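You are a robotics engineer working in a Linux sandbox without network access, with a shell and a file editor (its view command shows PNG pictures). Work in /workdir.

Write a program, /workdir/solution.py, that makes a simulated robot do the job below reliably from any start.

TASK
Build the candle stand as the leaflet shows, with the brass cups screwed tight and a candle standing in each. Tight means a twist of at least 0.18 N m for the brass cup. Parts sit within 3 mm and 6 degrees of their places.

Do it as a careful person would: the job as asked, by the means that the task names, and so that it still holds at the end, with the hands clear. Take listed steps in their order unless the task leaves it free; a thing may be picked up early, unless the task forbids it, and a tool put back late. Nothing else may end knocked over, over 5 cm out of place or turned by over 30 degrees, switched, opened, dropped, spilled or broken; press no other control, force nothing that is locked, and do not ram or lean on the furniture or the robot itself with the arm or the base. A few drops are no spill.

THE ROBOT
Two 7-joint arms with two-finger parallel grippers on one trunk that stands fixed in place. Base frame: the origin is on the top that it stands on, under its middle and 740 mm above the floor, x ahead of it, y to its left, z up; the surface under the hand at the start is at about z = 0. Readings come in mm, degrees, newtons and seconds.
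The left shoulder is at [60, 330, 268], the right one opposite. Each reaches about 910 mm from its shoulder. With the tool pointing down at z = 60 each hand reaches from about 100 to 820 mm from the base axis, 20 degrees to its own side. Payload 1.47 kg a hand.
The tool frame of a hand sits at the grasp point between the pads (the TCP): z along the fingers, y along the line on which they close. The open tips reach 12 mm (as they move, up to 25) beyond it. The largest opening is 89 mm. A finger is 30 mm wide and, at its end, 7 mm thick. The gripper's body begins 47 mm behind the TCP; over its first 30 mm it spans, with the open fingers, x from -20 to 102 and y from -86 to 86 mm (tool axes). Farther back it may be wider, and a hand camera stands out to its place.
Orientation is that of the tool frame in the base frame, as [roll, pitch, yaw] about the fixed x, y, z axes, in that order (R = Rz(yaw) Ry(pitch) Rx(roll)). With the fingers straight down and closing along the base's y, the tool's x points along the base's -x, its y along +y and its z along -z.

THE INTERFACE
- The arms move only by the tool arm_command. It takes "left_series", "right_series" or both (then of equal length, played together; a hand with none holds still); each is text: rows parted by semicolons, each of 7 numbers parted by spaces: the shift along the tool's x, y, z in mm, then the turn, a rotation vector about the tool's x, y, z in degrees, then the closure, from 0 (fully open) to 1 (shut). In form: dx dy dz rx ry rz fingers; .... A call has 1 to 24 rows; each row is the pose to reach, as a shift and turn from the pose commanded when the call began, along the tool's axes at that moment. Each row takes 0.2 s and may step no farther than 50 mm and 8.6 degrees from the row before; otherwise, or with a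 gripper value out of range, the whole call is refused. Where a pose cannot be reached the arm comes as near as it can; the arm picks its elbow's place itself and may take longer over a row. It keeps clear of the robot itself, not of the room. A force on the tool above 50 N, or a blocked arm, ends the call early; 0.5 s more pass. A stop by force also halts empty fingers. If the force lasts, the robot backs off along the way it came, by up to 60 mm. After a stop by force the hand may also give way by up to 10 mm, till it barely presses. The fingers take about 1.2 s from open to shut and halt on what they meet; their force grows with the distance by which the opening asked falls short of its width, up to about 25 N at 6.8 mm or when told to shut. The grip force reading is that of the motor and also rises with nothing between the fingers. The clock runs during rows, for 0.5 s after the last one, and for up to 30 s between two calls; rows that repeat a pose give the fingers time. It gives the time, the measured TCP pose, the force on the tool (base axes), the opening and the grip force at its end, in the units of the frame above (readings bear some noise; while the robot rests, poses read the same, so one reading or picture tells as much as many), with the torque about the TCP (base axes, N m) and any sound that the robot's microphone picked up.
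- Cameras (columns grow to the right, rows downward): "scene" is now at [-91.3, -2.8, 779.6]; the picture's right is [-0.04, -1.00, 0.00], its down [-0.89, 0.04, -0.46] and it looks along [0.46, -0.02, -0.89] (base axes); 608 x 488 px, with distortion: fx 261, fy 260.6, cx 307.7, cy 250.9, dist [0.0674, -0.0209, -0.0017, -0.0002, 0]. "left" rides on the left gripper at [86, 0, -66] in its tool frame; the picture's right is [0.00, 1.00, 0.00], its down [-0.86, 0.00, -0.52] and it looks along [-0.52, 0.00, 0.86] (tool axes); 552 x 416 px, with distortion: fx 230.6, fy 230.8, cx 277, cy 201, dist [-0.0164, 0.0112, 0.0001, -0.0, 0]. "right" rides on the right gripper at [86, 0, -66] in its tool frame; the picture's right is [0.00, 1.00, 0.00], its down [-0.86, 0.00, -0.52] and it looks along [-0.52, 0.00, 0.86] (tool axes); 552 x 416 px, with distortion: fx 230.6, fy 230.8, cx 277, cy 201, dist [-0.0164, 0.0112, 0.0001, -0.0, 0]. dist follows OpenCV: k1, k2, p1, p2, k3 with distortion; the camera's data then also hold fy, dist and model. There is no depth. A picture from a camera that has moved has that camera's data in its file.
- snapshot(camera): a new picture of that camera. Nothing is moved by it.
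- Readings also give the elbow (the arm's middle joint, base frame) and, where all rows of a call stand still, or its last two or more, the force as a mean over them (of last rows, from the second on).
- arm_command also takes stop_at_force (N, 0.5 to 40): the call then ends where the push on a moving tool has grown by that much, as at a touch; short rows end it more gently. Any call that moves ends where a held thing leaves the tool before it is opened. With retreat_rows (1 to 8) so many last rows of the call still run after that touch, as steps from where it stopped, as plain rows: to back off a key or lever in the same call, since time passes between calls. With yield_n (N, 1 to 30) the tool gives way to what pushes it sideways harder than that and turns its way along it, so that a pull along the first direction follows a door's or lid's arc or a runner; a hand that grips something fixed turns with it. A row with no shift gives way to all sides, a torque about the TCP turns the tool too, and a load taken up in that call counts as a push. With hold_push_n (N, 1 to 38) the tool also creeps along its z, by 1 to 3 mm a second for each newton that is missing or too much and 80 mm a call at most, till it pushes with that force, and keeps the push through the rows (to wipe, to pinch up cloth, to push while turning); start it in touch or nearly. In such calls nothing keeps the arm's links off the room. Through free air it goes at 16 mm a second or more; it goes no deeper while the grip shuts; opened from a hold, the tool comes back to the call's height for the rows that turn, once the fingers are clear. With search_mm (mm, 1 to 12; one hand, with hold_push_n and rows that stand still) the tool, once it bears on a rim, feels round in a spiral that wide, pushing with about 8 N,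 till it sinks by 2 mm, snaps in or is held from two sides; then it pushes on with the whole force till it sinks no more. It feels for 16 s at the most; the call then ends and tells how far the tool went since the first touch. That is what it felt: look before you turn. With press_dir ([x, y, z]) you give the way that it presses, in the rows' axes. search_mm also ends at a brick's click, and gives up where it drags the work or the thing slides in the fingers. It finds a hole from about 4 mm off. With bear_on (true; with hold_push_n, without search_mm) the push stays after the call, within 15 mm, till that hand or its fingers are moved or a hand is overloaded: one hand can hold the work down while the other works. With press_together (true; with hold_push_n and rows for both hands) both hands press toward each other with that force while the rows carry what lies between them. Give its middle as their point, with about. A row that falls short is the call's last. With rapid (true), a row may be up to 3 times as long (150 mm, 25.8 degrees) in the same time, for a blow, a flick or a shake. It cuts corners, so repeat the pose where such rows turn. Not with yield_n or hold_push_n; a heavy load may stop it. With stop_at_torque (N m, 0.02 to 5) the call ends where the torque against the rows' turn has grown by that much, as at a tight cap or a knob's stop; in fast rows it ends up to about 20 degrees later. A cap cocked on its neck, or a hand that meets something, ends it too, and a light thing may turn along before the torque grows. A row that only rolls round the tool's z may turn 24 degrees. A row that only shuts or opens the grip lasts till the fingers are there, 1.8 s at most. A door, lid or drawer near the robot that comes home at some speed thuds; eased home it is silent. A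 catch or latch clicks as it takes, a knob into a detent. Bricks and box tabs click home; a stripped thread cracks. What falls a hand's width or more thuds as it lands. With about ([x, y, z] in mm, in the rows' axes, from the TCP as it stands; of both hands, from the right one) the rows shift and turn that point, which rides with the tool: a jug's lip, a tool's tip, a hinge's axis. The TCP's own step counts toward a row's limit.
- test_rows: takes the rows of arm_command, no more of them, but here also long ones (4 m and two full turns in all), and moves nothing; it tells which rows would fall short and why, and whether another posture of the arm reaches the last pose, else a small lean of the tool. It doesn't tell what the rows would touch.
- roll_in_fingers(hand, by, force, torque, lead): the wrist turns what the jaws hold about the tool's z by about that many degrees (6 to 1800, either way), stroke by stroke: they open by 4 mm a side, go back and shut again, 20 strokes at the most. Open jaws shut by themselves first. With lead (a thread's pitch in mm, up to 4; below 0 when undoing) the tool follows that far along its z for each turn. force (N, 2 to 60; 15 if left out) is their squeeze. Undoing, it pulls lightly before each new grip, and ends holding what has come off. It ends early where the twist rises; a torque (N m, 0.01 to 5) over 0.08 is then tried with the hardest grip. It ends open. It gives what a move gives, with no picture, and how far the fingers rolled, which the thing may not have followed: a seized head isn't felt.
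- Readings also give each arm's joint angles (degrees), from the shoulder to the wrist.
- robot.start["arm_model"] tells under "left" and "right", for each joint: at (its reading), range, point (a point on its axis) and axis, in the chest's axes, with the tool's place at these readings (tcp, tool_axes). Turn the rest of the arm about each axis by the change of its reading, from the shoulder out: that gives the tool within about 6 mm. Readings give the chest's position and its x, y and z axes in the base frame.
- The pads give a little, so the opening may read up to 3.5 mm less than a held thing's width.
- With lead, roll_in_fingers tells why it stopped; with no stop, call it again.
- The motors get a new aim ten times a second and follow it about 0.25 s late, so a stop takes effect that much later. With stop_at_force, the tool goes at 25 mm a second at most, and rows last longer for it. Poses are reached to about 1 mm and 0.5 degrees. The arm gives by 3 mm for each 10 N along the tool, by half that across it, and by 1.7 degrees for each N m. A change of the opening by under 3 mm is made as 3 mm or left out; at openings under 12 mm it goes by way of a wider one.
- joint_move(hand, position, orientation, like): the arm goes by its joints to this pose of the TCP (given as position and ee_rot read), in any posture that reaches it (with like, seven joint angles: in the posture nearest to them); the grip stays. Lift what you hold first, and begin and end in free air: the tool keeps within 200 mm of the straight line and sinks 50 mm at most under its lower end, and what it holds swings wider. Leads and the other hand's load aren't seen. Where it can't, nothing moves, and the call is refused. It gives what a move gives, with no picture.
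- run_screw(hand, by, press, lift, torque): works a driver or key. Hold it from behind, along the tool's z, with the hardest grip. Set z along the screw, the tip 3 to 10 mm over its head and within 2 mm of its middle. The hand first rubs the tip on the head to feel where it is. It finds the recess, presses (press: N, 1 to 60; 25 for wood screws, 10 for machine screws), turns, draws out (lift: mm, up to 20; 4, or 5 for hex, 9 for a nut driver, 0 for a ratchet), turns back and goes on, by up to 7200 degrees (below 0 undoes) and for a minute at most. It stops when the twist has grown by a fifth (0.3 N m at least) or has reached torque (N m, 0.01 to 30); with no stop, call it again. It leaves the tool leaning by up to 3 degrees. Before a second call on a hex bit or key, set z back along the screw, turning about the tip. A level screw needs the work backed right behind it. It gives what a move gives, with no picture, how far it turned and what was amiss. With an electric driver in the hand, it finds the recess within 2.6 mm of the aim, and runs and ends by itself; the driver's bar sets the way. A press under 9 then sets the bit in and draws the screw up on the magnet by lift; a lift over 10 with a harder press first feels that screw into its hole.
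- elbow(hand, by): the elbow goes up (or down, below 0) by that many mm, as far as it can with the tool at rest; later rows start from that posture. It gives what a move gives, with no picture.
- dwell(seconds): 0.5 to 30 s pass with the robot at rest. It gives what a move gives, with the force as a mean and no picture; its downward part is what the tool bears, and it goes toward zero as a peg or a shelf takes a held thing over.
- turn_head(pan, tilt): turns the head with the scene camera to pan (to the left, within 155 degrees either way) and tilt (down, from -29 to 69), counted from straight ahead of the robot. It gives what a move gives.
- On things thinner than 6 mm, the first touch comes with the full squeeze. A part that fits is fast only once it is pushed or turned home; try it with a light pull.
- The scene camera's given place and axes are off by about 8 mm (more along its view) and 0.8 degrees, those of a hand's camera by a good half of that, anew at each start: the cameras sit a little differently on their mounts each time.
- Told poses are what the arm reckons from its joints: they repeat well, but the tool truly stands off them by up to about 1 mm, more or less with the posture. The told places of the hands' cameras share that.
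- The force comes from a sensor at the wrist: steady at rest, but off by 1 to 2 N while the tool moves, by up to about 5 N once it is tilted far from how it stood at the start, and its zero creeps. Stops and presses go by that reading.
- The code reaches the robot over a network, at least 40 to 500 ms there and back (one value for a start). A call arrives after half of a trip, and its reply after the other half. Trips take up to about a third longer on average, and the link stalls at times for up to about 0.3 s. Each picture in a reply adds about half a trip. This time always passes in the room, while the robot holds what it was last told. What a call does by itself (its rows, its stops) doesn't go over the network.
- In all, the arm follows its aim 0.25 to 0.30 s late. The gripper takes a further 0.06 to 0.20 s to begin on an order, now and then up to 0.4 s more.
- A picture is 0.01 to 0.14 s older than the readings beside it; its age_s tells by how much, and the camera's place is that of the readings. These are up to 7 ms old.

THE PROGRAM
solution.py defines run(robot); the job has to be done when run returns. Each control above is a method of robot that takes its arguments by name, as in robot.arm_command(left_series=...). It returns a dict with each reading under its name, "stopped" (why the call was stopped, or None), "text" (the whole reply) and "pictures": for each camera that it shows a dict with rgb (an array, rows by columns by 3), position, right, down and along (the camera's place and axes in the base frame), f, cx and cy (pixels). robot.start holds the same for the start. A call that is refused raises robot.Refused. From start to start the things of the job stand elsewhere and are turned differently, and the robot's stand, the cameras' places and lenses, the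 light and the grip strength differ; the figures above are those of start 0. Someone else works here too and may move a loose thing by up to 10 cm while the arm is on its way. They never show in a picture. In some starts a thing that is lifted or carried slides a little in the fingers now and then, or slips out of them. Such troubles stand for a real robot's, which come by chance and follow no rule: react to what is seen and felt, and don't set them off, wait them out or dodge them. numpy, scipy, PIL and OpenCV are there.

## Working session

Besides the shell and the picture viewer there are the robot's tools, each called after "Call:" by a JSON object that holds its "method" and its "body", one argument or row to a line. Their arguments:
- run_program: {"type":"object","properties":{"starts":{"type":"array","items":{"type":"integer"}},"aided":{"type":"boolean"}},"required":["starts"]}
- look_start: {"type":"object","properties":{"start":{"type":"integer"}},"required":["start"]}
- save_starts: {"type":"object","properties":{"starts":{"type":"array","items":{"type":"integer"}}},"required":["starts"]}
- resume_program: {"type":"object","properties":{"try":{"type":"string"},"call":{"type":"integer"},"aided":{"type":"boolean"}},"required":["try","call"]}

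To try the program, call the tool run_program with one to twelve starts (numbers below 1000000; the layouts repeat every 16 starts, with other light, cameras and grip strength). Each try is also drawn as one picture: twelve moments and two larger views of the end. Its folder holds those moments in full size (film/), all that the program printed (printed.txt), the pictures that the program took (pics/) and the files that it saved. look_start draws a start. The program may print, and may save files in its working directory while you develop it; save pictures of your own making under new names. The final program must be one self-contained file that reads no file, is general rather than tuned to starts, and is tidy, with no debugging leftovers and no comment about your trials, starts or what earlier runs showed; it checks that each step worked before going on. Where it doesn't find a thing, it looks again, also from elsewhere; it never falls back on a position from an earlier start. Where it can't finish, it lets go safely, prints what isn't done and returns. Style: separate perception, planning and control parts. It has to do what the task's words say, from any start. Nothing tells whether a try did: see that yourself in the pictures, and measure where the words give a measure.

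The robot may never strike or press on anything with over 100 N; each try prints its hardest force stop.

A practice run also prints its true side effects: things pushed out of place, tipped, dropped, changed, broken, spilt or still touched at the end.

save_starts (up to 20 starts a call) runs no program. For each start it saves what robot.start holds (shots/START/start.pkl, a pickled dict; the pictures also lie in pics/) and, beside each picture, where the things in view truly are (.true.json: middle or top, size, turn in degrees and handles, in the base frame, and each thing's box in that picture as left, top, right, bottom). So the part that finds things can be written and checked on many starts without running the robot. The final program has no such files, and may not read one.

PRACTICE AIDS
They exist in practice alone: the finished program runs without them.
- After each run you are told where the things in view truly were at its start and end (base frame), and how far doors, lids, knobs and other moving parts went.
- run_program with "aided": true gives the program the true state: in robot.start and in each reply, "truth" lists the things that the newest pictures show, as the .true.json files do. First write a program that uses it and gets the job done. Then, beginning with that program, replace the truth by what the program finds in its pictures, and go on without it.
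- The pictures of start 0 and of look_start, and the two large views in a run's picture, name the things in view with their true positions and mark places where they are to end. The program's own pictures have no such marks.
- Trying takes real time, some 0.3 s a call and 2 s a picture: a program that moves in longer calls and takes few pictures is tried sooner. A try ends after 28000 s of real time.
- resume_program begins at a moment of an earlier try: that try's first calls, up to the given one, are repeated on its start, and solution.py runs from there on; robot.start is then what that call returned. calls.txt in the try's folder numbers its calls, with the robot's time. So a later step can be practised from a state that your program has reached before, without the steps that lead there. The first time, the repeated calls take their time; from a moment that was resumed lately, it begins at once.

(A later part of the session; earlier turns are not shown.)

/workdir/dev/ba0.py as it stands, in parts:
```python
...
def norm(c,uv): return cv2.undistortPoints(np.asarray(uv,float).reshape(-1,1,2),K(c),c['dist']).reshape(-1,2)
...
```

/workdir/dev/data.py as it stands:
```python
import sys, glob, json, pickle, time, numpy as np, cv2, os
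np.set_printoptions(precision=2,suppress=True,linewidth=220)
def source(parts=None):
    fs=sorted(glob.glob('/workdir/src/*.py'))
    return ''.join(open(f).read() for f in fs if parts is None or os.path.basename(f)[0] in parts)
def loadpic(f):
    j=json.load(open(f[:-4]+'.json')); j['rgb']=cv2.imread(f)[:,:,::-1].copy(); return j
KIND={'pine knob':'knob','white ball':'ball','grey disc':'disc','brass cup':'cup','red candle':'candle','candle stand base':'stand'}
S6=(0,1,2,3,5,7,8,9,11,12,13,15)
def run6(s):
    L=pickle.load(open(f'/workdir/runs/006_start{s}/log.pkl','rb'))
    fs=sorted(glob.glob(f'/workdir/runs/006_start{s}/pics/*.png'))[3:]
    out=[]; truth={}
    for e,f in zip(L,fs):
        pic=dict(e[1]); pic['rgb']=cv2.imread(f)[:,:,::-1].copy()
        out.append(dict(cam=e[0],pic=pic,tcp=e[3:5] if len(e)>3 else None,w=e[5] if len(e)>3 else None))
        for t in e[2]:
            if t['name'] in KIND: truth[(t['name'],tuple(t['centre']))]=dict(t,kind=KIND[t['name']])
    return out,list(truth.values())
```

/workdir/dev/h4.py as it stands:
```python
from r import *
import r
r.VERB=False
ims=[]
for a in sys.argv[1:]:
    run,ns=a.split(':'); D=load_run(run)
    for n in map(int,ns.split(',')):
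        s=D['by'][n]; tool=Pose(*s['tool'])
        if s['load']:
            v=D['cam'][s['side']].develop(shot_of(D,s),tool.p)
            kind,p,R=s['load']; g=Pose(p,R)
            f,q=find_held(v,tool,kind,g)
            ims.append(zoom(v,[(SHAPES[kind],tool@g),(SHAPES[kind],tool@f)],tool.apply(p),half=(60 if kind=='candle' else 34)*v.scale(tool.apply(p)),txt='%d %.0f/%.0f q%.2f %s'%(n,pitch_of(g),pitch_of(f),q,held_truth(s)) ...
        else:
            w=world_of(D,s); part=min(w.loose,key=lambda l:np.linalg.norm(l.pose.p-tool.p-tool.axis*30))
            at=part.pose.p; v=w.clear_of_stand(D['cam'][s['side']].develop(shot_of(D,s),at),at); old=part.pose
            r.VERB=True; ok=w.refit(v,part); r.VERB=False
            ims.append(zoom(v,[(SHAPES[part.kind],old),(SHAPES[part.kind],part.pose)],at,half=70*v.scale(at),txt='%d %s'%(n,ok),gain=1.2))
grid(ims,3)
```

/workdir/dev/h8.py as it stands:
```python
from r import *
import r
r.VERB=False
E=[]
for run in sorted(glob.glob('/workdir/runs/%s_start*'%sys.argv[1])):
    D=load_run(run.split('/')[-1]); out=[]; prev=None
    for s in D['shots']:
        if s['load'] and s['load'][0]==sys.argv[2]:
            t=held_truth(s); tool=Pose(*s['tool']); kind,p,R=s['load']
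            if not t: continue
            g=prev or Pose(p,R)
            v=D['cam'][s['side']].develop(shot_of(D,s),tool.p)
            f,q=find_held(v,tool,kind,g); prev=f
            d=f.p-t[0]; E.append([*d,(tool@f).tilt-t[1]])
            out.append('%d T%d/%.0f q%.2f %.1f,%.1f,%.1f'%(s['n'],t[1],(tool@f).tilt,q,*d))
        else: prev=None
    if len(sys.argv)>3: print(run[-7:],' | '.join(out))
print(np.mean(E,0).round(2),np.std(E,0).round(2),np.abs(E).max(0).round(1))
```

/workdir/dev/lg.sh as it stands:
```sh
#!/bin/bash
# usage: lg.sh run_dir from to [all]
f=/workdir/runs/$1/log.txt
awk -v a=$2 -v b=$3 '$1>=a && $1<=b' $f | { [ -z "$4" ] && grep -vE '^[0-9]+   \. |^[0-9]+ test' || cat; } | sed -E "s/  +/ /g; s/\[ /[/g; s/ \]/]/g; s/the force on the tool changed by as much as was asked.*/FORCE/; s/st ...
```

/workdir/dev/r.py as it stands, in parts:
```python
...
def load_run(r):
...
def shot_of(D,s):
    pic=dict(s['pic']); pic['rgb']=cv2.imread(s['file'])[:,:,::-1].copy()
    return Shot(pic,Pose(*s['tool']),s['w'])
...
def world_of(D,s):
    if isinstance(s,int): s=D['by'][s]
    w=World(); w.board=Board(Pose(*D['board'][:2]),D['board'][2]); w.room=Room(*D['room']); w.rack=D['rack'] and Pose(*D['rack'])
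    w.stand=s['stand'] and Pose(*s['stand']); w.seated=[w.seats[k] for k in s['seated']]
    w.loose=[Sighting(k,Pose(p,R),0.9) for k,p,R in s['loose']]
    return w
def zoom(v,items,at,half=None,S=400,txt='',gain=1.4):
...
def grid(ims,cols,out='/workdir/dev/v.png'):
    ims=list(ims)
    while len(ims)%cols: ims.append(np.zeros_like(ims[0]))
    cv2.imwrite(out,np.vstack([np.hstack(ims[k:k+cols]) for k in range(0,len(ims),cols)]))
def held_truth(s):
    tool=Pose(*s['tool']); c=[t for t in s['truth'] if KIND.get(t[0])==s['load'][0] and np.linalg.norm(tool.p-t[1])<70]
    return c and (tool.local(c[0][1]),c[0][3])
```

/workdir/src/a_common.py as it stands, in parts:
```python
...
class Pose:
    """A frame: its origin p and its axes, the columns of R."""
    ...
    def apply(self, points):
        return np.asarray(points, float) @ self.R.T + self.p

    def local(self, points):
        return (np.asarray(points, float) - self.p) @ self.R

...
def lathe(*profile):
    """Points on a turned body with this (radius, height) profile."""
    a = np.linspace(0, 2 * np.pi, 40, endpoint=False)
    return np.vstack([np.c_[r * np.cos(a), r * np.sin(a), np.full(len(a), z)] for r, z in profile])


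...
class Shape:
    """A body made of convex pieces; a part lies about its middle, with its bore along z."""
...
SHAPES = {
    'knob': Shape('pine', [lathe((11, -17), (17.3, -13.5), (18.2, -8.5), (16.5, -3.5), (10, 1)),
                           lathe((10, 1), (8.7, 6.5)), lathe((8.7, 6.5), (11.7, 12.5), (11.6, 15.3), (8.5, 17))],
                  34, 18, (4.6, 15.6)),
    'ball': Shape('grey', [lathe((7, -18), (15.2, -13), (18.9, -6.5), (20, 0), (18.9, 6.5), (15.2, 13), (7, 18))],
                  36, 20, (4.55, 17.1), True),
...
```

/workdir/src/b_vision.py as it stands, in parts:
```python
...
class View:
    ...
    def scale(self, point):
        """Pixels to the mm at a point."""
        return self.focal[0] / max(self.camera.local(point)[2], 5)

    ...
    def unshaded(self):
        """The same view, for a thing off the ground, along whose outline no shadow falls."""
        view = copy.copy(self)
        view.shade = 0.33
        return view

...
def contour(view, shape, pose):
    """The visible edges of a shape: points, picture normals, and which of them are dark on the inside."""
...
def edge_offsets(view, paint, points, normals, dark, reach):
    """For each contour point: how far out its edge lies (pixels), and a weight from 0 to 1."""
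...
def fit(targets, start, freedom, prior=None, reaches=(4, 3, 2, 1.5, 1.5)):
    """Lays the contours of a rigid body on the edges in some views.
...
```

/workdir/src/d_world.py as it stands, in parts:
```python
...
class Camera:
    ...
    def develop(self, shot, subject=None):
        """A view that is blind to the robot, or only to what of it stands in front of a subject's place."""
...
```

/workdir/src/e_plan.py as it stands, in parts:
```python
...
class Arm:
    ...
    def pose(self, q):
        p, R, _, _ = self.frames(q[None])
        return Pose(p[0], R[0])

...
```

```bash
cd /workdir && cat src/b_vision.py
```

```text
# ======================================================================================
# Perception
# ======================================================================================

def sample(image, pixels):
    """Bilinear samples of an image at an (n, m, 2) array of pixels."""
    return cv2.remap(image, pixels.astype(np.float32), None, cv2.INTER_LINEAR, borderMode=cv2.BORDER_REPLICATE)


class View:
    """A picture without distortion, and the camera that took it."""

    def __init__(self, picture, mount):
        self.focal = np.array([picture['f'], picture.get('fy', picture['f'])], float)
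        self.centre = np.array([picture['cx'], picture['cy']], float)
        lens = np.array([[self.focal[0], 0, self.centre[0]], [0, self.focal[1], self.centre[1]], [0, 0, 1]])
        self.rgb = cv2.undistort(np.ascontiguousarray(picture['rgb'], np.uint8), lens,
                                 np.array(picture.get('dist', np.zeros(5)), float))
        self.size = np.array(self.rgb.shape[1::-1])
        axes = np.stack([picture['right'], picture['down'], picture['along']], 1)
        self.told = Pose(picture['position'], nearest_rotation(axes))
        self.remount(mount)
        self.smooth = cv2.GaussianBlur(self.rgb.astype(np.float32), (0, 0), 0.7) + 8
        self.level = cv2.GaussianBlur(self.smooth, (0, 0), 3.0)
        r, g, b = cv2.split(np.log(self.smooth))
        self.colour = cv2.merge([(r + g + b) / 3, r - g, (r + g) / 2 - b])  # lightness, redness, yellowness
        self.blind = np.zeros(self.rgb.shape[:2], np.uint8)
        self.paint = {}
        self.shade = 0.12   # a step in shade counts for less than one in colour, since shadows make such steps too

    def remount(self, mount):
        self.camera = self.told @ Pose().nudged(mount)

    def project(self, points, camera=None):
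        local = (camera or self.camera).local(points)
        return local[..., :2] / np.maximum(local[..., 2:], 5) * self.focal + self.centre

    def ray(self, pixel):
        return unit(self.camera.R @ np.r_[(pixel - self.centre) / self.focal, 1])

    def at_height(self, pixel, z):
        ray = self.ray(pixel)
        return self.camera.p + ray * (z - self.camera.p[2]) / min(ray[2], -1e-3)

    def scale(self, point):
        """Pixels to the mm at a point."""
        return self.focal[0] / max(self.camera.local(point)[2], 5)

    def without(self, clouds):
        """The same view, blind also where these convex point clouds cover it."""
        mask = np.zeros_like(self.blind)
        for cloud in clouds:
            if self.camera.local(cloud)[:, 2].mean() > 5:
                hull = cv2.convexHull(np.clip(self.project(cloud), -4000, 4000).round().astype(np.int32))
                cv2.fillConvexPoly(mask, hull, 1)
        rest = copy.copy(self)
        rest.blind = self.blind | cv2.dilate(mask, np.ones((3, 3), np.uint8))
        return rest

    def unshaded(self):
        """The same view, for a thing off the ground, along whose outline no shadow falls."""
        view = copy.copy(self)
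        view.shade = 0.33
        return view

    def shows(self, pixels):
        """Which of these pixels lie in the picture and are not covered."""
        inside = ((pixels > 2) & (pixels < self.size - 3)).all(-1)
        u, v = np.moveaxis(np.clip(pixels, 0, self.size - 1).round().astype(int), -1, 0)
        return inside & (self.blind[v, u] == 0)


def hull_samples(view, cloud, spacing):
    """Evenly spaced points on the outline of a convex cloud, their outward picture normals, and the outline."""
    pixels = view.project(cloud).astype(np.float32)
    corner = cv2.convexHull(pixels, returnPoints=False)[:, 0]
    following = np.roll(corner, -1)
    sides = pixels[following] - pixels[corner]
    lengths = np.linalg.norm(sides, axis=1) + 1e-9
    ends = np.cumsum(lengths)
    along = np.linspace(0, ends[-1], int(np.clip(ends[-1] / spacing, 12, 160)), endpoint=False)
    k = np.searchsorted(ends, along, side='right')
    rest = ((ends[k] - along) / lengths[k])[:, None]
    normals = np.c_[sides[k, 1], -sides[k, 0]] / lengths[k, None]
    return rest * cloud[corner[k]] + (1 - rest) * cloud[following[k]], normals, pixels[corner]


def contour(view, shape, pose):
    """The visible edges of a shape: points, picture normals, and which of them are dark on the inside."""
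    outlines = [hull_samples(view, pose.apply(piece), 2.0) for piece in shape.pieces]
    found = []
    for own, (points, normals, _) in enumerate(outlines):
        keep = np.ones(len(points), bool)
        for other, (_, _, hull) in enumerate(outlines):
            if other != own:
                keep &= [cv2.pointPolygonTest(hull, tuple(p), True) < -0.7 for p in view.project(points)]
        found.append((points[keep], normals[keep], np.full(keep.sum(), shape.paint == 'dark')))
    if shape.bore:
        for end in (1, -1) if shape.two_way else (1,):
            ring = pose.apply(lathe((shape.bore[0], end * shape.bore[1])))
            if angle_between(end * pose.axis, view.camera.p - ring.mean(0)) < 66:
                points, normals, _ = hull_samples(view, ring, 1.5)
                found.append((points, normals, np.ones(len(points), bool)))
    points, normals, dark = (np.concatenate(column) for column in zip(*found))
    seen = view.shows(view.project(points))
    return points[seen], normals[seen], dark[seen]


EDGE_STEP = 0.5
GLARE = 0.3     # pixels by which light bleeds into a dark thing
EDGE_MIX = np.array([[1, 1, 1], [1, -1, 0], [0.25, 0.25, -0.5]], np.float32).T


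def edge_profiles(view, paint, points, normals, dark, reach):
    """Edge strength along each normal, from -reach to reach pixels; higher where the paint ends outward."""
    steps = np.arange(-reach, reach + 0.01, EDGE_STEP)
    line = view.project(points)[:, None] + normals[:, None] * steps[:, None]
    out = normals[:, None]
    change = (sample(view.smooth, line + out) - sample(view.smooth, line - out)) / sample(view.level, line) @ EDGE_MIX
    strength = np.linalg.norm(change * (view.shade, 1, 1), axis=2)
    liking = np.ones_like(strength)
    if paint in view.paint:
        ending = sample(view.paint[paint], line - 2 * out) - sample(view.paint[paint], line + 2 * out)
        liking = np.clip(0.4 + ending, 0.15, 1.0)
    strength[dark], liking[dark] = np.maximum(change[dark, :, 0], 0) * 0.18, 1.0
    return steps, strength, liking


def best_shift(view, shape, pose, reach):
    """The shift in the picture, up to reach pixels, that lays most of a contour on edges, and that share."""
    points, normals, dark = contour(view, shape, pose)
    if len(points) < 8:
        return np.zeros(2), 0.0
    steps, strength, liking = edge_profiles(view, shape.paint, points, normals, dark, 1.5 * reach + 1)
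    grid = np.arange(-reach, reach + 0.01, max(0.7, reach / 12))
    shifts = np.stack(np.meshgrid(grid, grid), -1).reshape(-1, 2)
    index = np.clip(np.round((shifts @ normals.T - steps[0]) / EDGE_STEP).astype(int), 0, len(steps) - 1)
    votes = (np.tanh(strength / 0.12) * liking)[np.arange(len(points)), index].mean(1)
    return shifts[votes.argmax()], float(votes.max())


def edge_offsets(view, paint, points, normals, dark, reach):
    """For each contour point: how far out its edge lies (pixels), and a weight from 0 to 1."""
    steps, strength, liking = edge_profiles(view, paint, points, normals, dark, reach + 1)
    inner = strength[:, 1:-1]
    peak = (inner >= strength[:, :-2]) & (inner >= strength[:, 2:])
    merit = np.sqrt(strength) * liking * np.exp(-0.5 * (steps / reach) ** 2)
    k = (merit[:, 1:-1] * peak).argmax(1) + 1
    each = np.arange(len(k))
    before, top, after = strength[each, k - 1], strength[each, k], strength[each, k + 1]
    fraction = np.clip((after - before) / (2 * np.maximum(2 * top - before - after, 1e-6)), -0.5, 0.5)
    weight = np.clip((top * liking[each, k] - 0.02) / 0.06, 0, 1) * peak.any(1)
    return steps[k] + fraction * EDGE_STEP + GLARE * dark, weight


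def fit(targets, start, freedom, prior=None, reaches=(4, 3, 2, 1.5, 1.5)):
    """Lays the contours of a rigid body on the edges in some views.

    Each target is a view and a shape in the body's frame. The columns of freedom (6 x n) are the shifts
    and turns by which the body may plausibly differ from the prior pose.
    Returns the pose and the share of the contours that lies on edges.
    """
    pose, prior, support = start, prior or start, 0.0
    for reach in reaches:
        rows, misses, weights = [], [], []
        for view, shape in targets:
            points, normals, dark = contour(view, shape, pose)
            if len(points) < 6:
                continue
            miss, weight = edge_offsets(view, shape.paint, points, normals, dark, reach)
            local = view.camera.local(points)
            gain = normals * view.focal / local[:, 2:]
            push = np.c_[gain, -(gain * local[:, :2]).sum(1) / local[:, 2]] @ view.camera.R.T
            rows.append(np.c_[push, np.radians(np.cross(points - pose.p, push))] @ freedom)
            misses.append(miss)
            weights.append(weight)
        if not rows:
            return pose, 0.0
        rows, misses, weights = np.vstack(rows), np.concatenate(misses), np.concatenate(weights)
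        away = np.linalg.lstsq(freedom, np.r_[pose.p - prior.p, turn_vector(pose.R @ prior.R.T)], rcond=None)[0]
        step = np.zeros(len(away))
        for _ in range(4):
            w = weights / (1 + ((misses - rows @ step) / (0.35 * reach)) ** 2)
            step = np.linalg.solve(rows.T * w @ rows + np.eye(len(step)), rows.T * w @ misses - away)
        pose = pose.nudged(freedom @ step)
        support = float(np.mean(weights / (1 + ((misses - rows @ step) / 1.1) ** 4)))
    return pose, support


def leeway(shift, rise, lean, spin=0.0):
    """Plausible departures along and about the base axes."""
    amounts = np.array([shift, shift, rise, lean, lean, spin], float)
    return np.diag(amounts)[:, amounts > 0]


def finger_tip(opening):
    """How far the finger tips reach beyond the TCP."""
    return 25 - 55 * (1 - np.sqrt(1 - (opening / 110 - 0.148) ** 2))


def hand_clouds(opening, slack):
    """The parts of a hand that its own camera sees, in tool axes, each grown by slack."""
    tip, inner = finger_tip(opening), opening / 2 - slack
    wide, narrow = (-15 - slack, 15 + slack), (-12 - slack, 12 + slack)
    clouds = [block((-25, 24 + slack), (-56, 56), (-60, -45 + slack))]
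    for side in (-1, 1):
        clouds.append(block(wide, side * np.array([inner, opening / 2 + 12 + slack]), (tip - 37, tip + slack)))
        clouds.append(np.vstack([block(narrow, side * np.array([inner + 2, opening / 2 + 17]), (tip - 45, tip - 33)),
                                 block(narrow, side * np.array([14, 58 + opening / 3]), (-60, tip - 66))]))
    return clouds


ARM_FEET = {'left': np.array([60.0, 330.0, 0.0]), 'right': np.array([60.0, -330.0, 0.0])}
ROBOT_CLOUDS = [lathe((53, 0), (53, 45)), block((-135, 72), (-28, 28), (45, 106)),
                np.vstack([block((-45, 22), (-20, 20), (100,)), block((-100, -35), (-20, 20), (330,))])]
for foot in ARM_FEET.values():
    ROBOT_CLOUDS += [lathe((66, 0), (66, 14)) + foot, lathe((52, 0), (56, 300)) + foot,
                     block((-95, 0), (-25, 25), (5, 45)) + foot]
```

```bash
cd /workdir/dev && python3 h4.py 012_start13:85,86,87,118,119,125 012_start0:$(grep -B1 'held candle' ../runs/012_start0/log.txt | grep -oP 'pic \K[0-9]+' | head -2 | paste -sd,)
```

```text
(no output)
```

View /workdir/dev/v.png

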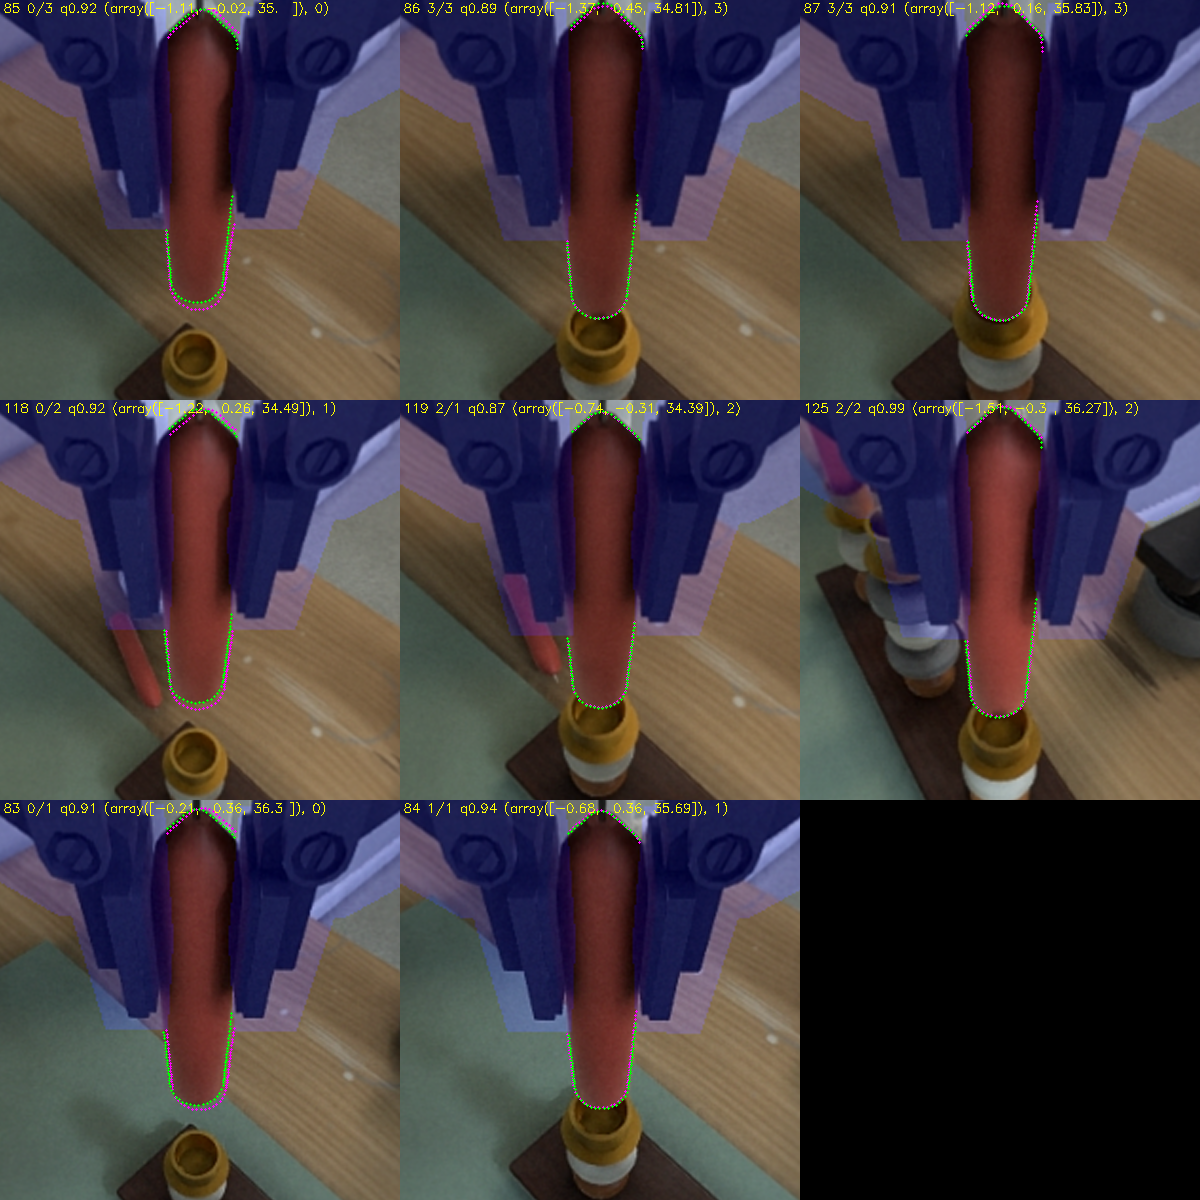

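```bash
cd /workdir/dev && cat h5.py; python3 h5.py 012 | cut -c1-900; python3 h8.py 012 candle v | cut -c1-420
```

```text
from r import *
import r
r.VERB=False
for run in sorted(glob.glob('/workdir/runs/%s_start*'%sys.argv[1])):
    D=load_run(run.split('/')[-1]); prev=None; out=[]
    for s in D['shots']:
        if s['load'] and not (prev and prev['load']):
            t=held_truth(s); tool=Pose(*s['tool']); kind,p,R=s['load']
            if t:
                d=t[0]-p; T=(tool@Pose(p,R)).tilt
                out.append('%d%s %.1f,%.1f,%.1f T%d/%.0f w%.1f'%(s['n'],kind[0:2],*d,t[1],T,s['w']))
        prev=s
    print(run[-7:],' | '.join(out))
_start0 17kn 0.5,1.0,-0.3 T0/0 w35.7 | 23kn -0.5,-0.6,-0.1 T1/0 w35.7 | 29kn -0.4,0.1,-0.7 T0/0 w36.0 | 35ba 0.8,-0.1,-0.7 T0/0 w39.7 | 41ba -0.4,-0.5,-0.7 T1/0 w38.0 | 47di 0.5,-0.2,0.2 T1/0 w47.3 | 53ba 0.3,-0.7,-1.3 T1/0 w39.7 | 59di 0.7,0.6,-1.1 T2/0 w48.1 | 65cu -0.7,-0.4,-0.1 T0/0 w28.1 | 71cu 0.9,0.3,0.2 T0/0 w28.4 | 77cu 0.1,-0.2,-0.0 T1/0 w28.4 | 83ca 0.2,0.4,-0.1 T0/0 w21.5 | 89ca 0.3,0.7,-0.6 T0/0 w21.5 | 95ca -0.6,0.2,-0.4 T1/0 w21.5
start13 19kn 0.8,1.4,0.1 T1/0 w35.2 | 25kn 0.0,-0.7,-0.5 T1/0 w36.5 | 31kn -0.0,1.1,-0.6 T1/0 w35.2 | 37ba 0.2,1.1,-1.0 T1/0 w38.1 | 43ba -1.4,0.5,-1.0 T0/0 w38.7 | 49di -1.0,-0.2,-0.1 T0/0 w45.4 | 55ba -1.2,0.6,-0.3 T1/0 w39.7 | 61di -1.0,-0.1,-0.2 T1/0 w48.0 | 67cu 0.7,0.8,0.1 T0/0 w28.5 | 73cu 1.2,0.9,0.2 T0/0 w28.8 | 79cu 0.6,-0.1,-0.1 T0/0 w28.5 | 85ca -1.4,-0.0,-1.0 T0/0 w21.8 | 118ca -1.5,0.3,-1.0 T1/0 w21.1 | 124ca -1.8,-0.5,-0.0 T0/0 w21.8
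start14 19kn 0.1,0.1,-0.8 T0/0 w36.3 | 25kn 0.1,-0.1,-0.5 T0/0 w36.3 | 31kn 0.1,-0.0,0.7 T0/0 w36.3 | 37ba -0.1,-0.2,-1.4 T0/0 w39.3 | 43ba 0.4,0.3,-0.5 T0/0 w39.3 | 49di 0.1,0.3,-0.4 T1/0 w47.5 | 55ba -0.5,0.0,-0.5 T0/0 w38.0 | 61di 0.2,1.1,-0.9 T1/0 w47.9 | 67cu -0.4,0.1,0.1 T0/0 w28.1 | 73cu 0.6,-0.0,-0.2 T0/0 w28.4 | 79cu 0.4,0.0,-0.1 T0/0 w27.7 | 127ca -0.2,0.1,-0.2 T0/0 w21.4 | 133ca 0.3,0.8,-0.2 T0/0 w21.4 | 153ca -1.1,0.5,-0.6 T0/0 w21.4
start15 17kn -1.1,-0.4,0.8 T0/0 w35.2 | 23kn -2.2,-0.1,0.7 T1/0 w36.5 | 29kn -2.0,0.2,0.3 T0/0 w36.5 | 35ba -0.1,0.1,-0.7 T0/0 w39.2 | 41ba -0.4,0.7,-0.8 T0/0 w39.2 | 47di -0.8,0.1,-0.3 T1/0 w48.0 | 53ba -0.3,0.8,-0.5 T2/0 w39.2 | 59di -0.4,0.6,0.8 T0/0 w46.7 | 65cu -0.5,0.1,-0.4 T0/0 w28.5 | 71cu -0.2,-0.1,0.2 T0/0 w28.0 | 77cu -0.7,0.5,-0.7 T0/0 w28.0 | 83ca -1.0,0.4,-0.7 T0/0 w21.6 | 89ca -1.9,0.5,-0.8 T0/0 w21.6 | 95ca -2.2,0.4,-0.7 T0/0 w21.6
_start3 17kn -1.1,0.3,-0.9 T1/0 w36.3 | 23kn 0.6,-0.4,-0.5 T1/0 w36.3 | 29kn 0.3,-0.6,0.6 T0/0 w36.3 | 37ba -0.6,0.3,0.1 T0/0 w39.3 | 43ba -0.8,-0.1,-0.3 T0/0 w38.4 | 49di -1.0,-0.0,-2.0 T1/0 w48.1 | 55ba 0.2,0.4,-0.2 T0/0 w38.9 | 61di -0.1,0.6,0.2 T1/0 w45.6 | 67cu 0.3,-0.5,0.5 T0/0 w27.9 | 73cu 0.6,-0.1,0.9 T0/0 w28.3 | 94cu 0.4,0.6,0.7 T0/0 w28.3 | 100ca -1.7,-0.1,-0.5 T0/0 w21.6 | 106ca -1.6,0.9,-1.1 T0/0 w21.6 | 112ca -0.9,0.2,-0.3 T0/0 w21.6
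_start9 19kn 0.6,0.5,0.1 T1/0 w36.0 | 25kn -0.6,0.1,-0.4 T1/0 w34.8 | 31kn 0.1,0.0,0.2 T1/0 w36.3 | 38ba -0.2,-0.1,-0.3 T0/0 w39.3 | 44ba -0.5,-0.2,-0.0 T0/0 w38.4 | 51ba -0.0,0.6,0.1 T6/0 w38.4 | 57di -1.7,0.7,0.7 T1/0 w46.8 | 63ba -1.6,-0.2,-0.2 T79/79 w36.0 | 66ba -1.9,-0.6,-0.7 T1/0 w39.6 | 72ba -1.8,0.1,1.2 T1/0 w39.6 | 78di -1.8,0.0,0.7 T0/0 w48.0 | 86cu 0.6,0.4,-0.4 T0/0 w28.5 | 95cu 0.3,0.5,0.1 T0/0 w27.9 | 101cu 0.9,0.4,-0.7 T0/0 w28.5 | 107ca -0.5,0.5,-1.0 T0/0 w21.6 | 113ca -1.5,0.2,-0.4 T1/0 w21.6 | 119ca -1.7,-0.0,-0.9 T0/0 w21.6
_start0 83 T0/1 q0.91 -0.9,0.8,0.1 | 84 T1/0 q0.94 -0.1,0.4,0.7 | 85 T1/1 q0.94 -1.1,1.1,0.3 | 89 T0/1 q0.95 -0.8,0.1,0.6 | 90 T1/0 q0.99 -1.1,0.6,0.6 | 91 T1/1 q0.96 -0.7,0.9,0.5 | 95 T1/2 q0.90 -0.3,0.5,0.4 | 96 T1/0 q0.97 -0.3,0.5,0.4 | 97 T1/1 q0.95 -1.0,0.8,0.7
start13 85 T0/3 q0.92 -6.4,0.6,6.6 | 86 T3/1 q0.89 -6.6,0.1,6.8 | 87 T3/1 q0.91 -6.4,-0.0,5.7 | 118 T1/1 q0.92 0.0,0.6,1.0 | 119 T2/0 q0.87 -0.3,1.1,1.1 | 120 T1/1 q0.82 -0.7,1.2,0.7 | 124 T0/2 q0.91 -4.5,0.7,5.0 | 125 T2/0 q0.99 -4.5,0.9,4.5 | 126 T2/0 q0.94 -5.2,1.0,5.6
start14 127 T0/2 q0.87 -0.6,0.7,0.2 | 128 T1/3 q0.85 -4.7,1.3,5.0 | 129 T2/0 q0.92 -4.4,0.5,4.4 | 133 T0/2 q0.83 -1.1,0.0,0.2 | 134 T1/0 q0.96 0.3,0.0,0.9 | 135 T1/0 q0.92 -0.8,-0.0,0.7 | 153 T0/2 q0.86 -5.3,0.2,4.7 | 154 T2/0 q0.94 -4.9,0.7,4.4 | 155 T2/0 q0.97 -5.5,0.5,4.6
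start15 83 T0/2 q0.88 -0.1,-0.0,0.8 | 84 T2/3 q0.93 -2.9,-0.2,3.1 | 85 T1/0 q0.94 -3.2,0.1,3.7 | 89 T0/2 q0.91 -0.2,-0.5,0.9 | 90 T2/0 q0.95 0.5,0.2,0.8 | 91 T1/1 q0.91 0.2,-0.2,0.9 | 95 T0/2 q0.88 1.0,-0.2,0.8 | 96 T2/1 q0.82 1.2,-0.5,0.3 | 97 T1/0 q0.82 1.0,0.1,0.9
_start3 100 T0/2 q0.95 1.4,0.5,0.6 | 101 T2/1 q0.97 0.2,-0.0,0.8 | 102 T1/1 q0.93 0.5,-0.0,0.7 | 106 T0/2 q0.89 0.0,-0.4,1.1 | 107 T1/0 q0.94 0.9,0.8,1.0 | 108 T2/0 q0.91 0.7,0.4,0.5 | 112 T0/1 q0.77 -0.1,0.1,0.3 | 113 T1/0 q0.84 0.4,-0.0,1.2 | 114 T1/0 q0.86 0.6,-0.3,0.6
_start9 107 T0/2 q0.90 -0.5,0.4,1.0 | 108 T2/0 q0.75 0.2,0.8,0.3 | 109 T2/0 q0.87 -0.7,0.0,1.3 | 113 T1/1 q0.96 -1.5,0.6,0.9 | 114 T1/0 q0.95 -0.9,1.1,1.5 | 115 T1/0 q0.95 -0.2,0.8,0.7 | 119 T0/1 q0.79 -0.1,0.5,0.9 | 120 T1/0 q0.92 0.1,0.7,0.3 | 121 T2/0 q0.95 -0.4,0.3,0.3
[-1.28  0.39  1.71 -0.14] [2.22 0.45 1.9  1.41] [6.6 1.3 6.8 2.8]
```

```bash
cd /workdir/dev && cat > c1.py <<'E'
from r import *
import r
r.VERB=False
ims=[]
for run in ('012_start0','012_start15','012_start14'):
    D=load_run(run)
    s=[s for s in D['shots'] if s['load'] and s['load'][0]=='candle'][0]
    tool=Pose(*s['tool']); v=D['cam'][s['side']].develop(shot_of(D,s),tool.p); v.blind[:]=0
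    kind,p,R=s['load']; g=tool@Pose(p,R)
    ims.append(zoom(v,[(SHAPES[kind],g)],g.apply(Z*48),half=50,txt='%s %s'%(p.round(1),held_truth(s)),gain=2.2))
    ims.append(zoom(v,[(SHAPES[kind],g)],g.apply(Z*-45),half=30,gain=1.5))
    s=D['by'][s['n']-1]; w=world_of(D,s); tool=Pose(*s['tool']); v=D['cam'][s['side']].develop(shot_of(D,s),tool.p); v.blind[:]=0
    part=min(w.loose,key=lambda l:np.linalg.norm(l.pose.p-tool.p-tool.axis*80))
    ims.append(zoom(v,[(SHAPES[kind],part.pose)],part.pose.apply(Z*20),half=70,gain=1.5))
grid(ims,3)
E
python3 c1.py
```

```text
(no output)
```

View /workdir/dev/v.png

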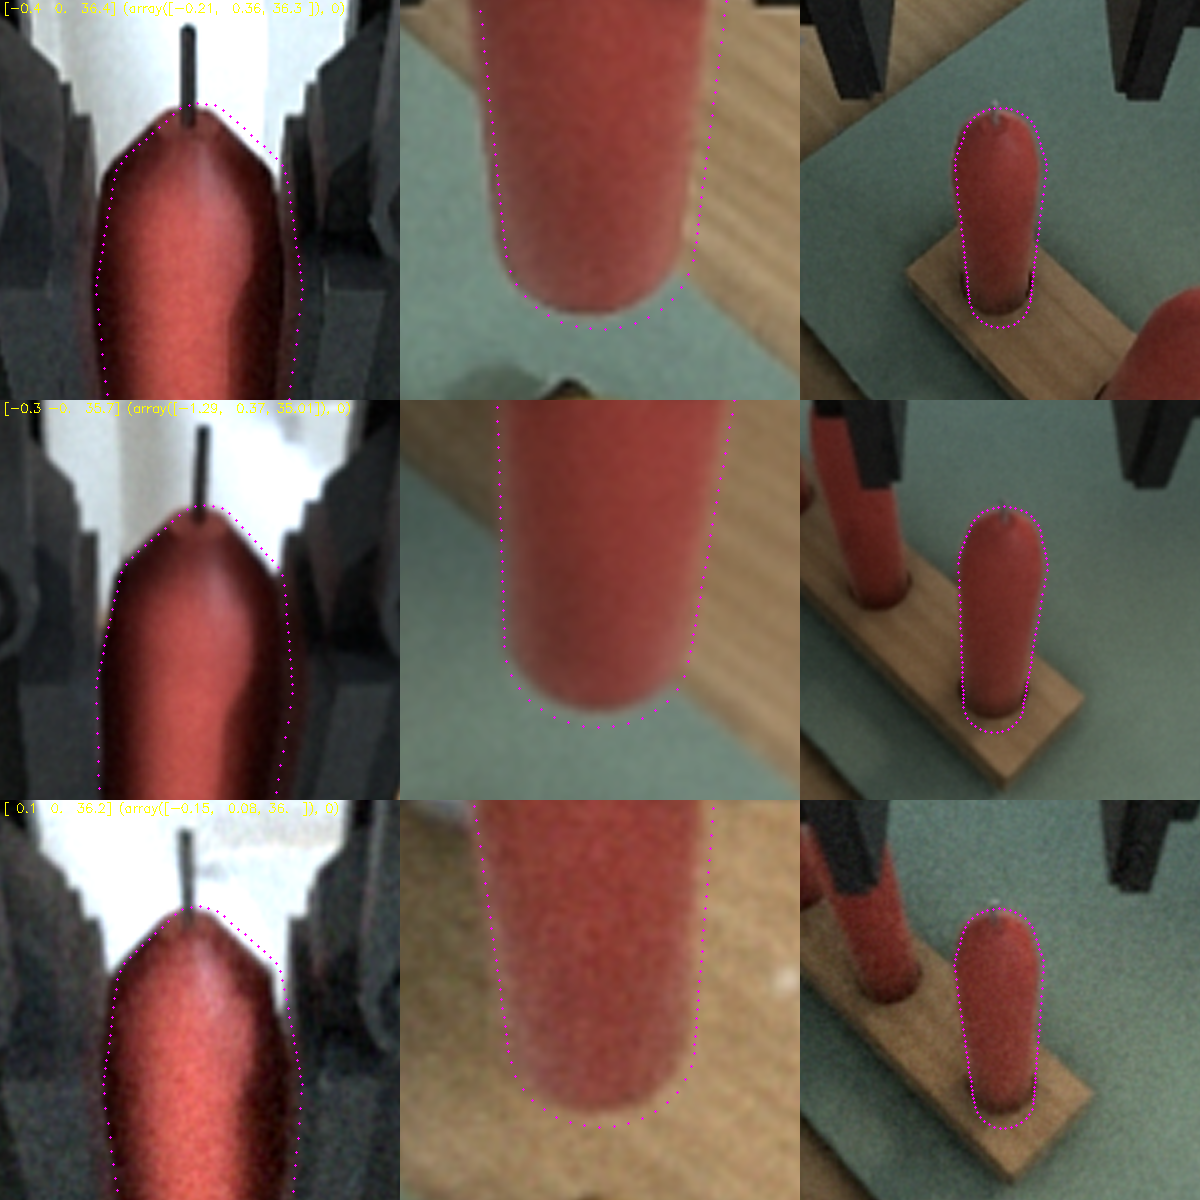

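```bash
cd /workdir/dev && cat > c2.py <<'E'
from r import *
import r
r.VERB=False
from scipy.optimize import minimize
items=[]
for run in sorted(glob.glob('/workdir/runs/012_start*')):
    D=load_run(run.split('/')[-1]); grp=[]
    for s in D['shots']+[dict(load=None)]:
        if s['load'] and s['load'][0]=='candle': grp.append(s)
        elif grp:
            c=np.mean([held_truth(g)[0] for g in grp if held_truth(g)],0); g0=grp[0]; tool=Pose(*g0['tool'])
            v=D['cam'][g0['side']].develop(shot_of(D,g0),tool.p).unshaded()
            items.append((v,tool,tool@Pose(c*(1,0,1),g0['load'][2]))); grp=[]
print(len(items))
def shape(x): return Shape('red',[lathe((x[1],-55),(x[0],-55+x[2]),(x[0],38),(x[3],50),(2.5,x[4]))],110,11)
def report(x):
    sh=shape(x); out=[]
    for v,tool,pose in items:
        X_,Y_,Z_=tool.R.T; st=np.zeros(3)
        pose=fit([(v,sh)],pose,np.array([[*Y_*1,*st],[*st,*X_*1]]).T)[0]
        P,N,B=contour(v,sh,pose); m,w=edge_offsets(v,'red',P,N,B,3); m=m/np.array([v.scale(p) for p in P])
        L=pose.local(P); rr=np.hypot(L[:,0],L[:,1]); up=np.abs(N[:,1])
        sel=[(L[:,2]<-45)&(up>0.85),(L[:,2]<-45)&(up>0.4)&(up<0.85),(L[:,2]<0)&(up<0.25),(L[:,2]>53),(L[:,2]>45)&(L[:,2]<53)]
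        out.append([np.average(m[k],weights=w[k]+1e-6) if k.any() else np.nan for k in sel])
    out=np.array(out); print(x,'foot,corner,side,tip,cone',np.nanmean(out,0).round(2),np.nanstd(out,0).round(2))
for x in ([11,11,1,8.3,56],[11,9.5,3,8.3,56],[10.8,9.8,2,8.3,55.5],[10.8,10,6,8.3,55.5],[11,10,12,8.2,55.5]): report(x)
E
python3 c2.py
```

```text
18
[11, 11, 1, 8.3, 56] foot,corner,side,tip,cone [-0.74 -0.65 -0.56 -0.36 -0.06] [0.35 0.37 0.15 0.32 0.32]
[11, 9.5, 3, 8.3, 56] foot,corner,side,tip,cone [ 0.49  0.06 -0.57 -0.39 -0.1 ] [0.34 0.29 0.16 0.3  0.37]
[10.8, 9.8, 2, 8.3, 55.5] foot,corner,side,tip,cone [ 0.27 -0.01 -0.4  -0.38 -0.26] [0.38 0.25 0.2  0.3  0.23]
[10.8, 10, 6, 8.3, 55.5] foot,corner,side,tip,cone [ 0.2   0.25 -0.42 -0.37 -0.22] [0.39 0.43 0.2  0.27 0.21]
[11, 10, 12, 8.2, 55.5] foot,corner,side,tip,cone [ 0.18  0.17 -0.58 -0.35 -0.18] [0.39 0.4  0.19 0.26 0.2 ]
```

```bash
cd /workdir && W=200 dev/lg.sh 012_start14 580 835 | grep -v "pic .* base\[[^]]*\] y[-0-9]* T0$"
```

```text
580 tighten 9 0.241 [-2.3 -4. 8.8] lag 0.8
583 pic 82 r base[234, -34, 83] y-91 T0 disc[234, -34, 137] y-65 T0 ball[234, -34, 109] y131 T0 disc[234, -34, 81] y45 T0 knob[233, -34, 54] y-3 T0 cup[234, -34, 165] y-42 T0
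583 track [-0.2 -1.4 0.] [-0.4 -0.1 0.] sup 0.68 0.74 rod [233.2 -34.4 37.]
583 rod-check cup on the middle rod q 0.91 h 0.5
583 best q 0.91 0.537859971617877
583 SEATED cup on the middle rod 0.5
584 FETCH candle [507.6 -378.6 67.6] tilt 0 right cost 0.9 lean 0 pitch 0 [0. 0. 35.9] True
591 pic 83 r base[234, -34, 83] y-91 T0 candle[508, -379, 68] y-90 T0
591 refit candle [507.6 -378.6 67.6] [0. 0. 0.] tilt 0/0 e 0.66 q 0.00
591 SETBACK the candle is not where it was
591 pic 84 r base[234, -34, 83] y-91 T0 candle[508, -379, 68] y-90 T0
591 best q 0.50 None
623 pic 93 r base[234, -34, 83] y-91 T0 candle[508, -319, 68] y-90 T0
636 find_stand [0.76, 0.77] [234.2 -33.8 36.9] 0.6
636 rod-check candle on the outer rod q 0.00 h -4.0
636 best q 0.50 None
636 WORLD stand [234.2 -33.8 37.] tilt 0.0 missing [] candle[509 -319 68] T0 q0.80 candle[509 -259 68] T0 q0.77 candle[508 -378 68] T0 q0.59
636 FETCH candle [508.7 -258.7 67.6] tilt 0 right cost 0.8 lean 0 pitch 0 [0. 0. 35.9] True
650 pic 97 r base[234, -34, 83] y-91 T0 candle[509, -259, 68] y-90 T0
650 refit candle [508.7 -258.7 67.6] [0. 0. 0.] tilt 0/0 e 0.66 q 0.00
650 SETBACK the candle is not where it was
650 pic 98 r base[234, -34, 83] y-91 T0 candle[509, -259, 68] y-90 T0
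650 rod-check candle on the outer rod q 0.00 h -1.4
650 best q 0.50 None
681 pic 107 r base[234, -34, 83] y-91 T0 candle[508, -319, 68] y-90 T0
694 find_stand [0.78, 0.78] [234.1 -33.7 36.9] 0.5
694 rod-check candle on the outer rod q 0.00 h -3.7
694 best q 0.50 None
694 WORLD stand [234.1 -33.7 37.] tilt 0.0 missing [] candle[509 -319 68] T0 q0.79 candle[509 -259 68] T0 q0.64 candle[508 -379 68] T0 q0.62
694 FETCH candle [508.7 -318.7 67.6] tilt 0 right cost 0.9 lean 0 pitch 0 [0. 0. 35.9] True
706 pic 111 r base[234, -34, 83] y-91 T0 candle[508, -319, 68] y-90 T0
706 refit candle [508.7 -318.7 67.6] [0. 0. 0.] tilt 0/0 e 0.69 q 0.00
706 SETBACK the candle is not where it was
706 pic 112 r base[234, -34, 83] y-91 T0 candle[508, -319, 68] y-90 T0
706 best q 0.50 None
735 pic 121 r base[234, -34, 83] y-91 T0 candle[508, -319, 68] y-90 T0
747 find_stand [0.78, 0.78] [234.2 -33.9 36.9] 0.5
747 rod-check candle on the outer rod q 0.00 h -3.7
747 best q 0.50 None
747 WORLD stand [234.2 -33.9 37.] tilt 0.0 missing [] candle[509 -318 68] T0 q0.64 candle[509 -259 68] T0 q0.62 candle[508 -378 68] T0 q0.58
747 FETCH candle [508.9 -258.7 67.6] tilt 0 right cost 0.8 lean 0 pitch 0 [0. 0. 35.9] True
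761 pic 125 r base[234, -34, 83] y-91 T0 candle[509, -259, 68] y-90 T0
761 refit candle [508.9 -258.7 67.6] [0. 0. 0.] tilt 0/0 e 0.70 q 0.00
764 pic 126 r base[234, -34, 83] y-91 T0 candle[509, -259, 68] y-90 T0
764 refit candle [509.7 -258.8 67.6] [0.8 -0. -0.] tilt 0/0 e 0.59 q 0.87
775 pic 127 r base[234, -34, 83] y-91 T0 knob[231, -133, 54] y55 T0 ball[231, -134, 89] y22 T0 candle[231, -134, 282] y-91 T0 cup[231, -134, 125] y132 T0
775 held candle [-0.7 0.8 36.2] [-0.8 0.8 0.] pitch 0.1/1.4 q 0.87 at [231.1 -134.9 281.8] w 21.4 21.4
775 track [-0.4 0.1 0.] [-0.2 -0.2 0.] sup 0.78 0.68 rod [230.9 -133.9 37.]
776 pic 128 r base[234, -34, 83] y-91 T0 knob[231, -133, 54] y55 T0 ball[231, -134, 89] y22 T0 candle[230, -133, 224] y-92 T1 cup[231, -134, 125] y132 T0
776 held candle [-5.4 0.8 40.3] [-4.7 0. 4.1] pitch 1.4/1.8 q 0.85 at [227.6 -137.1 218.9] w 21.4 21.4
776 track [0.2 0.2 0.] [-0.2 -0.3 0.] sup 0.82 0.74 rod [230.8 -134. 37.]
780 engage 4.2
780 pic 129 r base[234, -34, 83] y-91 T0 knob[231, -133, 54] y55 T0 ball[231, -134, 89] y22 T0 candle[234, -130, 198] y-92 T2 cup[231, -134, 125] y132 T0
780 held candle [-5.1 0.7 40.3] [0.3 -0.1 0.] pitch 1.8/1.6 q 0.92 at [231.1 -133.4 193.8] w 21.4 21.4
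780 track [0.3 0.1 0.] [-0. -0.2 0.] sup 0.80 0.93 rod [231. -134.1 37.]
780 off [0.6 -0.]
782 lower: rest 18.8 of 23.0 True
785 lower: rest 17.9 of 23.0 True
789 lower: rest 0.3 of 23.0 True
791 pic 130 r base[234, -33, 83] y-91 T0 knob[231, -133, 54] y55 T0 ball[231, -134, 89] y22 T0 candle[231, -134, 178] y-93 T0 cup[231, -133, 125] y132 T0
791 track [-0.2 0.3 0.] [0.1 0.1 0.] sup 0.76 0.54 rod [231.3 -133.7 37.]
791 rod-check candle on the outer rod q 0.68 h -2.9
791 best q 0.68 -2.8764549801164203
791 SEATED candle on the outer rod -2.9
791 FETCH candle [508.7 -318.5 67.6] tilt 0 right cost 0.8 lean 0 pitch 0 [0. 0. 35.9] True
798 pic 131 r base[234, -33, 83] y-91 T0 candle[508, -319, 68] y-90 T0
798 refit candle [508.7 -318.5 67.6] [0. 0. 0.] tilt 0/0 e 0.78 q 0.00
800 pic 132 r base[234, -33, 83] y-91 T0 candle[508, -319, 68] y-90 T0
800 refit candle [509.2 -318.5 67.5] [0.5 0. -0.] tilt 0/0 e 0.64 q 0.87
812 pic 133 r base[234, -33, 83] y-91 T0 knob[236, 67, 54] y63 T0 ball[236, 66, 89] y47 T0 candle[236, 66, 333] y-77 T0 cup[236, 67, 125] y64 T0
812 held candle [-0.6 0.8 35.6] [-0.7 0.8 0.] pitch 0.0/1.4 q 0.83 at [235.5 65.1 332.8] w 21.4 21.4
812 track [-0.1 -1.1 0.] [-0.2 -0. 0.] sup 0.82 0.89 rod [236. 65.1 37.]
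815 pic 134 r base[234, -33, 83] y-91 T0 knob[236, 67, 54] y63 T0 ball[236, 66, 89] y47 T0 candle[236, 66, 225] y-77 T1 cup[236, 67, 125] y64 T0
815 held candle [-0.2 0.7 35.6] [0.3 -0.1 0.] pitch 1.4/1.2 q 0.96 at [236.2 66.3 224.1] w 21.4 21.4
815 track [0.1 0.2 0.] [-0.2 -0. 0.] sup 0.85 0.89 rod [236. 65.3 37.]
820 engage 5.7
820 pic 135 r base[234, -33, 83] y-91 T0 knob[236, 67, 54] y63 T0 ball[236, 66, 89] y47 T0 candle[236, 65, 193] y-77 T1 cup[236, 67, 125] y64 T0
820 held candle [-1.2 0.7 35.6] [-0.9 -0. -0.] pitch 1.2/1.5 q 0.92 at [235.6 64.4 192.3] w 21.4 21.4
820 track [-0.5 0.2 0.] [-0.1 -0. 0.] sup 0.87 0.85 rod [235.8 65.5 37.]
820 off [-1.1 0.2]
822 lower: rest 2.5 of 23.0 True
825 pic 136 r base[234, -33, 83] y-91 T0 knob[236, 67, 54] y63 T0 ball[236, 66, 89] y47 T0 candle[236, 66, 178] y-77 T0 cup[236, 67, 125] y64 T0
825 track [2. 1.4 0.] [0.1 0.1 0.] sup 0.78 0.75 rod [237.1 67. 37.]
825 rod-check candle on the outer rod q 0.81 h -0.8
825 best q 0.81 -0.8065522063182582
825 SEATED candle on the outer rod -0.8
825 FETCH candle [507.8 -378.4 67.7] tilt 0 right cost 0.5 lean 0 pitch 0 [0. 0. 35.9] True
831 pic 137 r base[234, -33, 83] y-91 T0 candle[508, -379, 68] y-90 T0
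831 refit candle [507.8 -378.4 67.7] [0. 0. 0.] tilt 0/0 e 0.69 q 0.00
831 SETBACK the candle is not where it was
831 pic 138 r base[234, -33, 83] y-91 T0 candle[508, -379, 68] y-90 T0
831 rod-check candle on the middle rod q 0.00 h -2.7
831 best q 0.50 None
```

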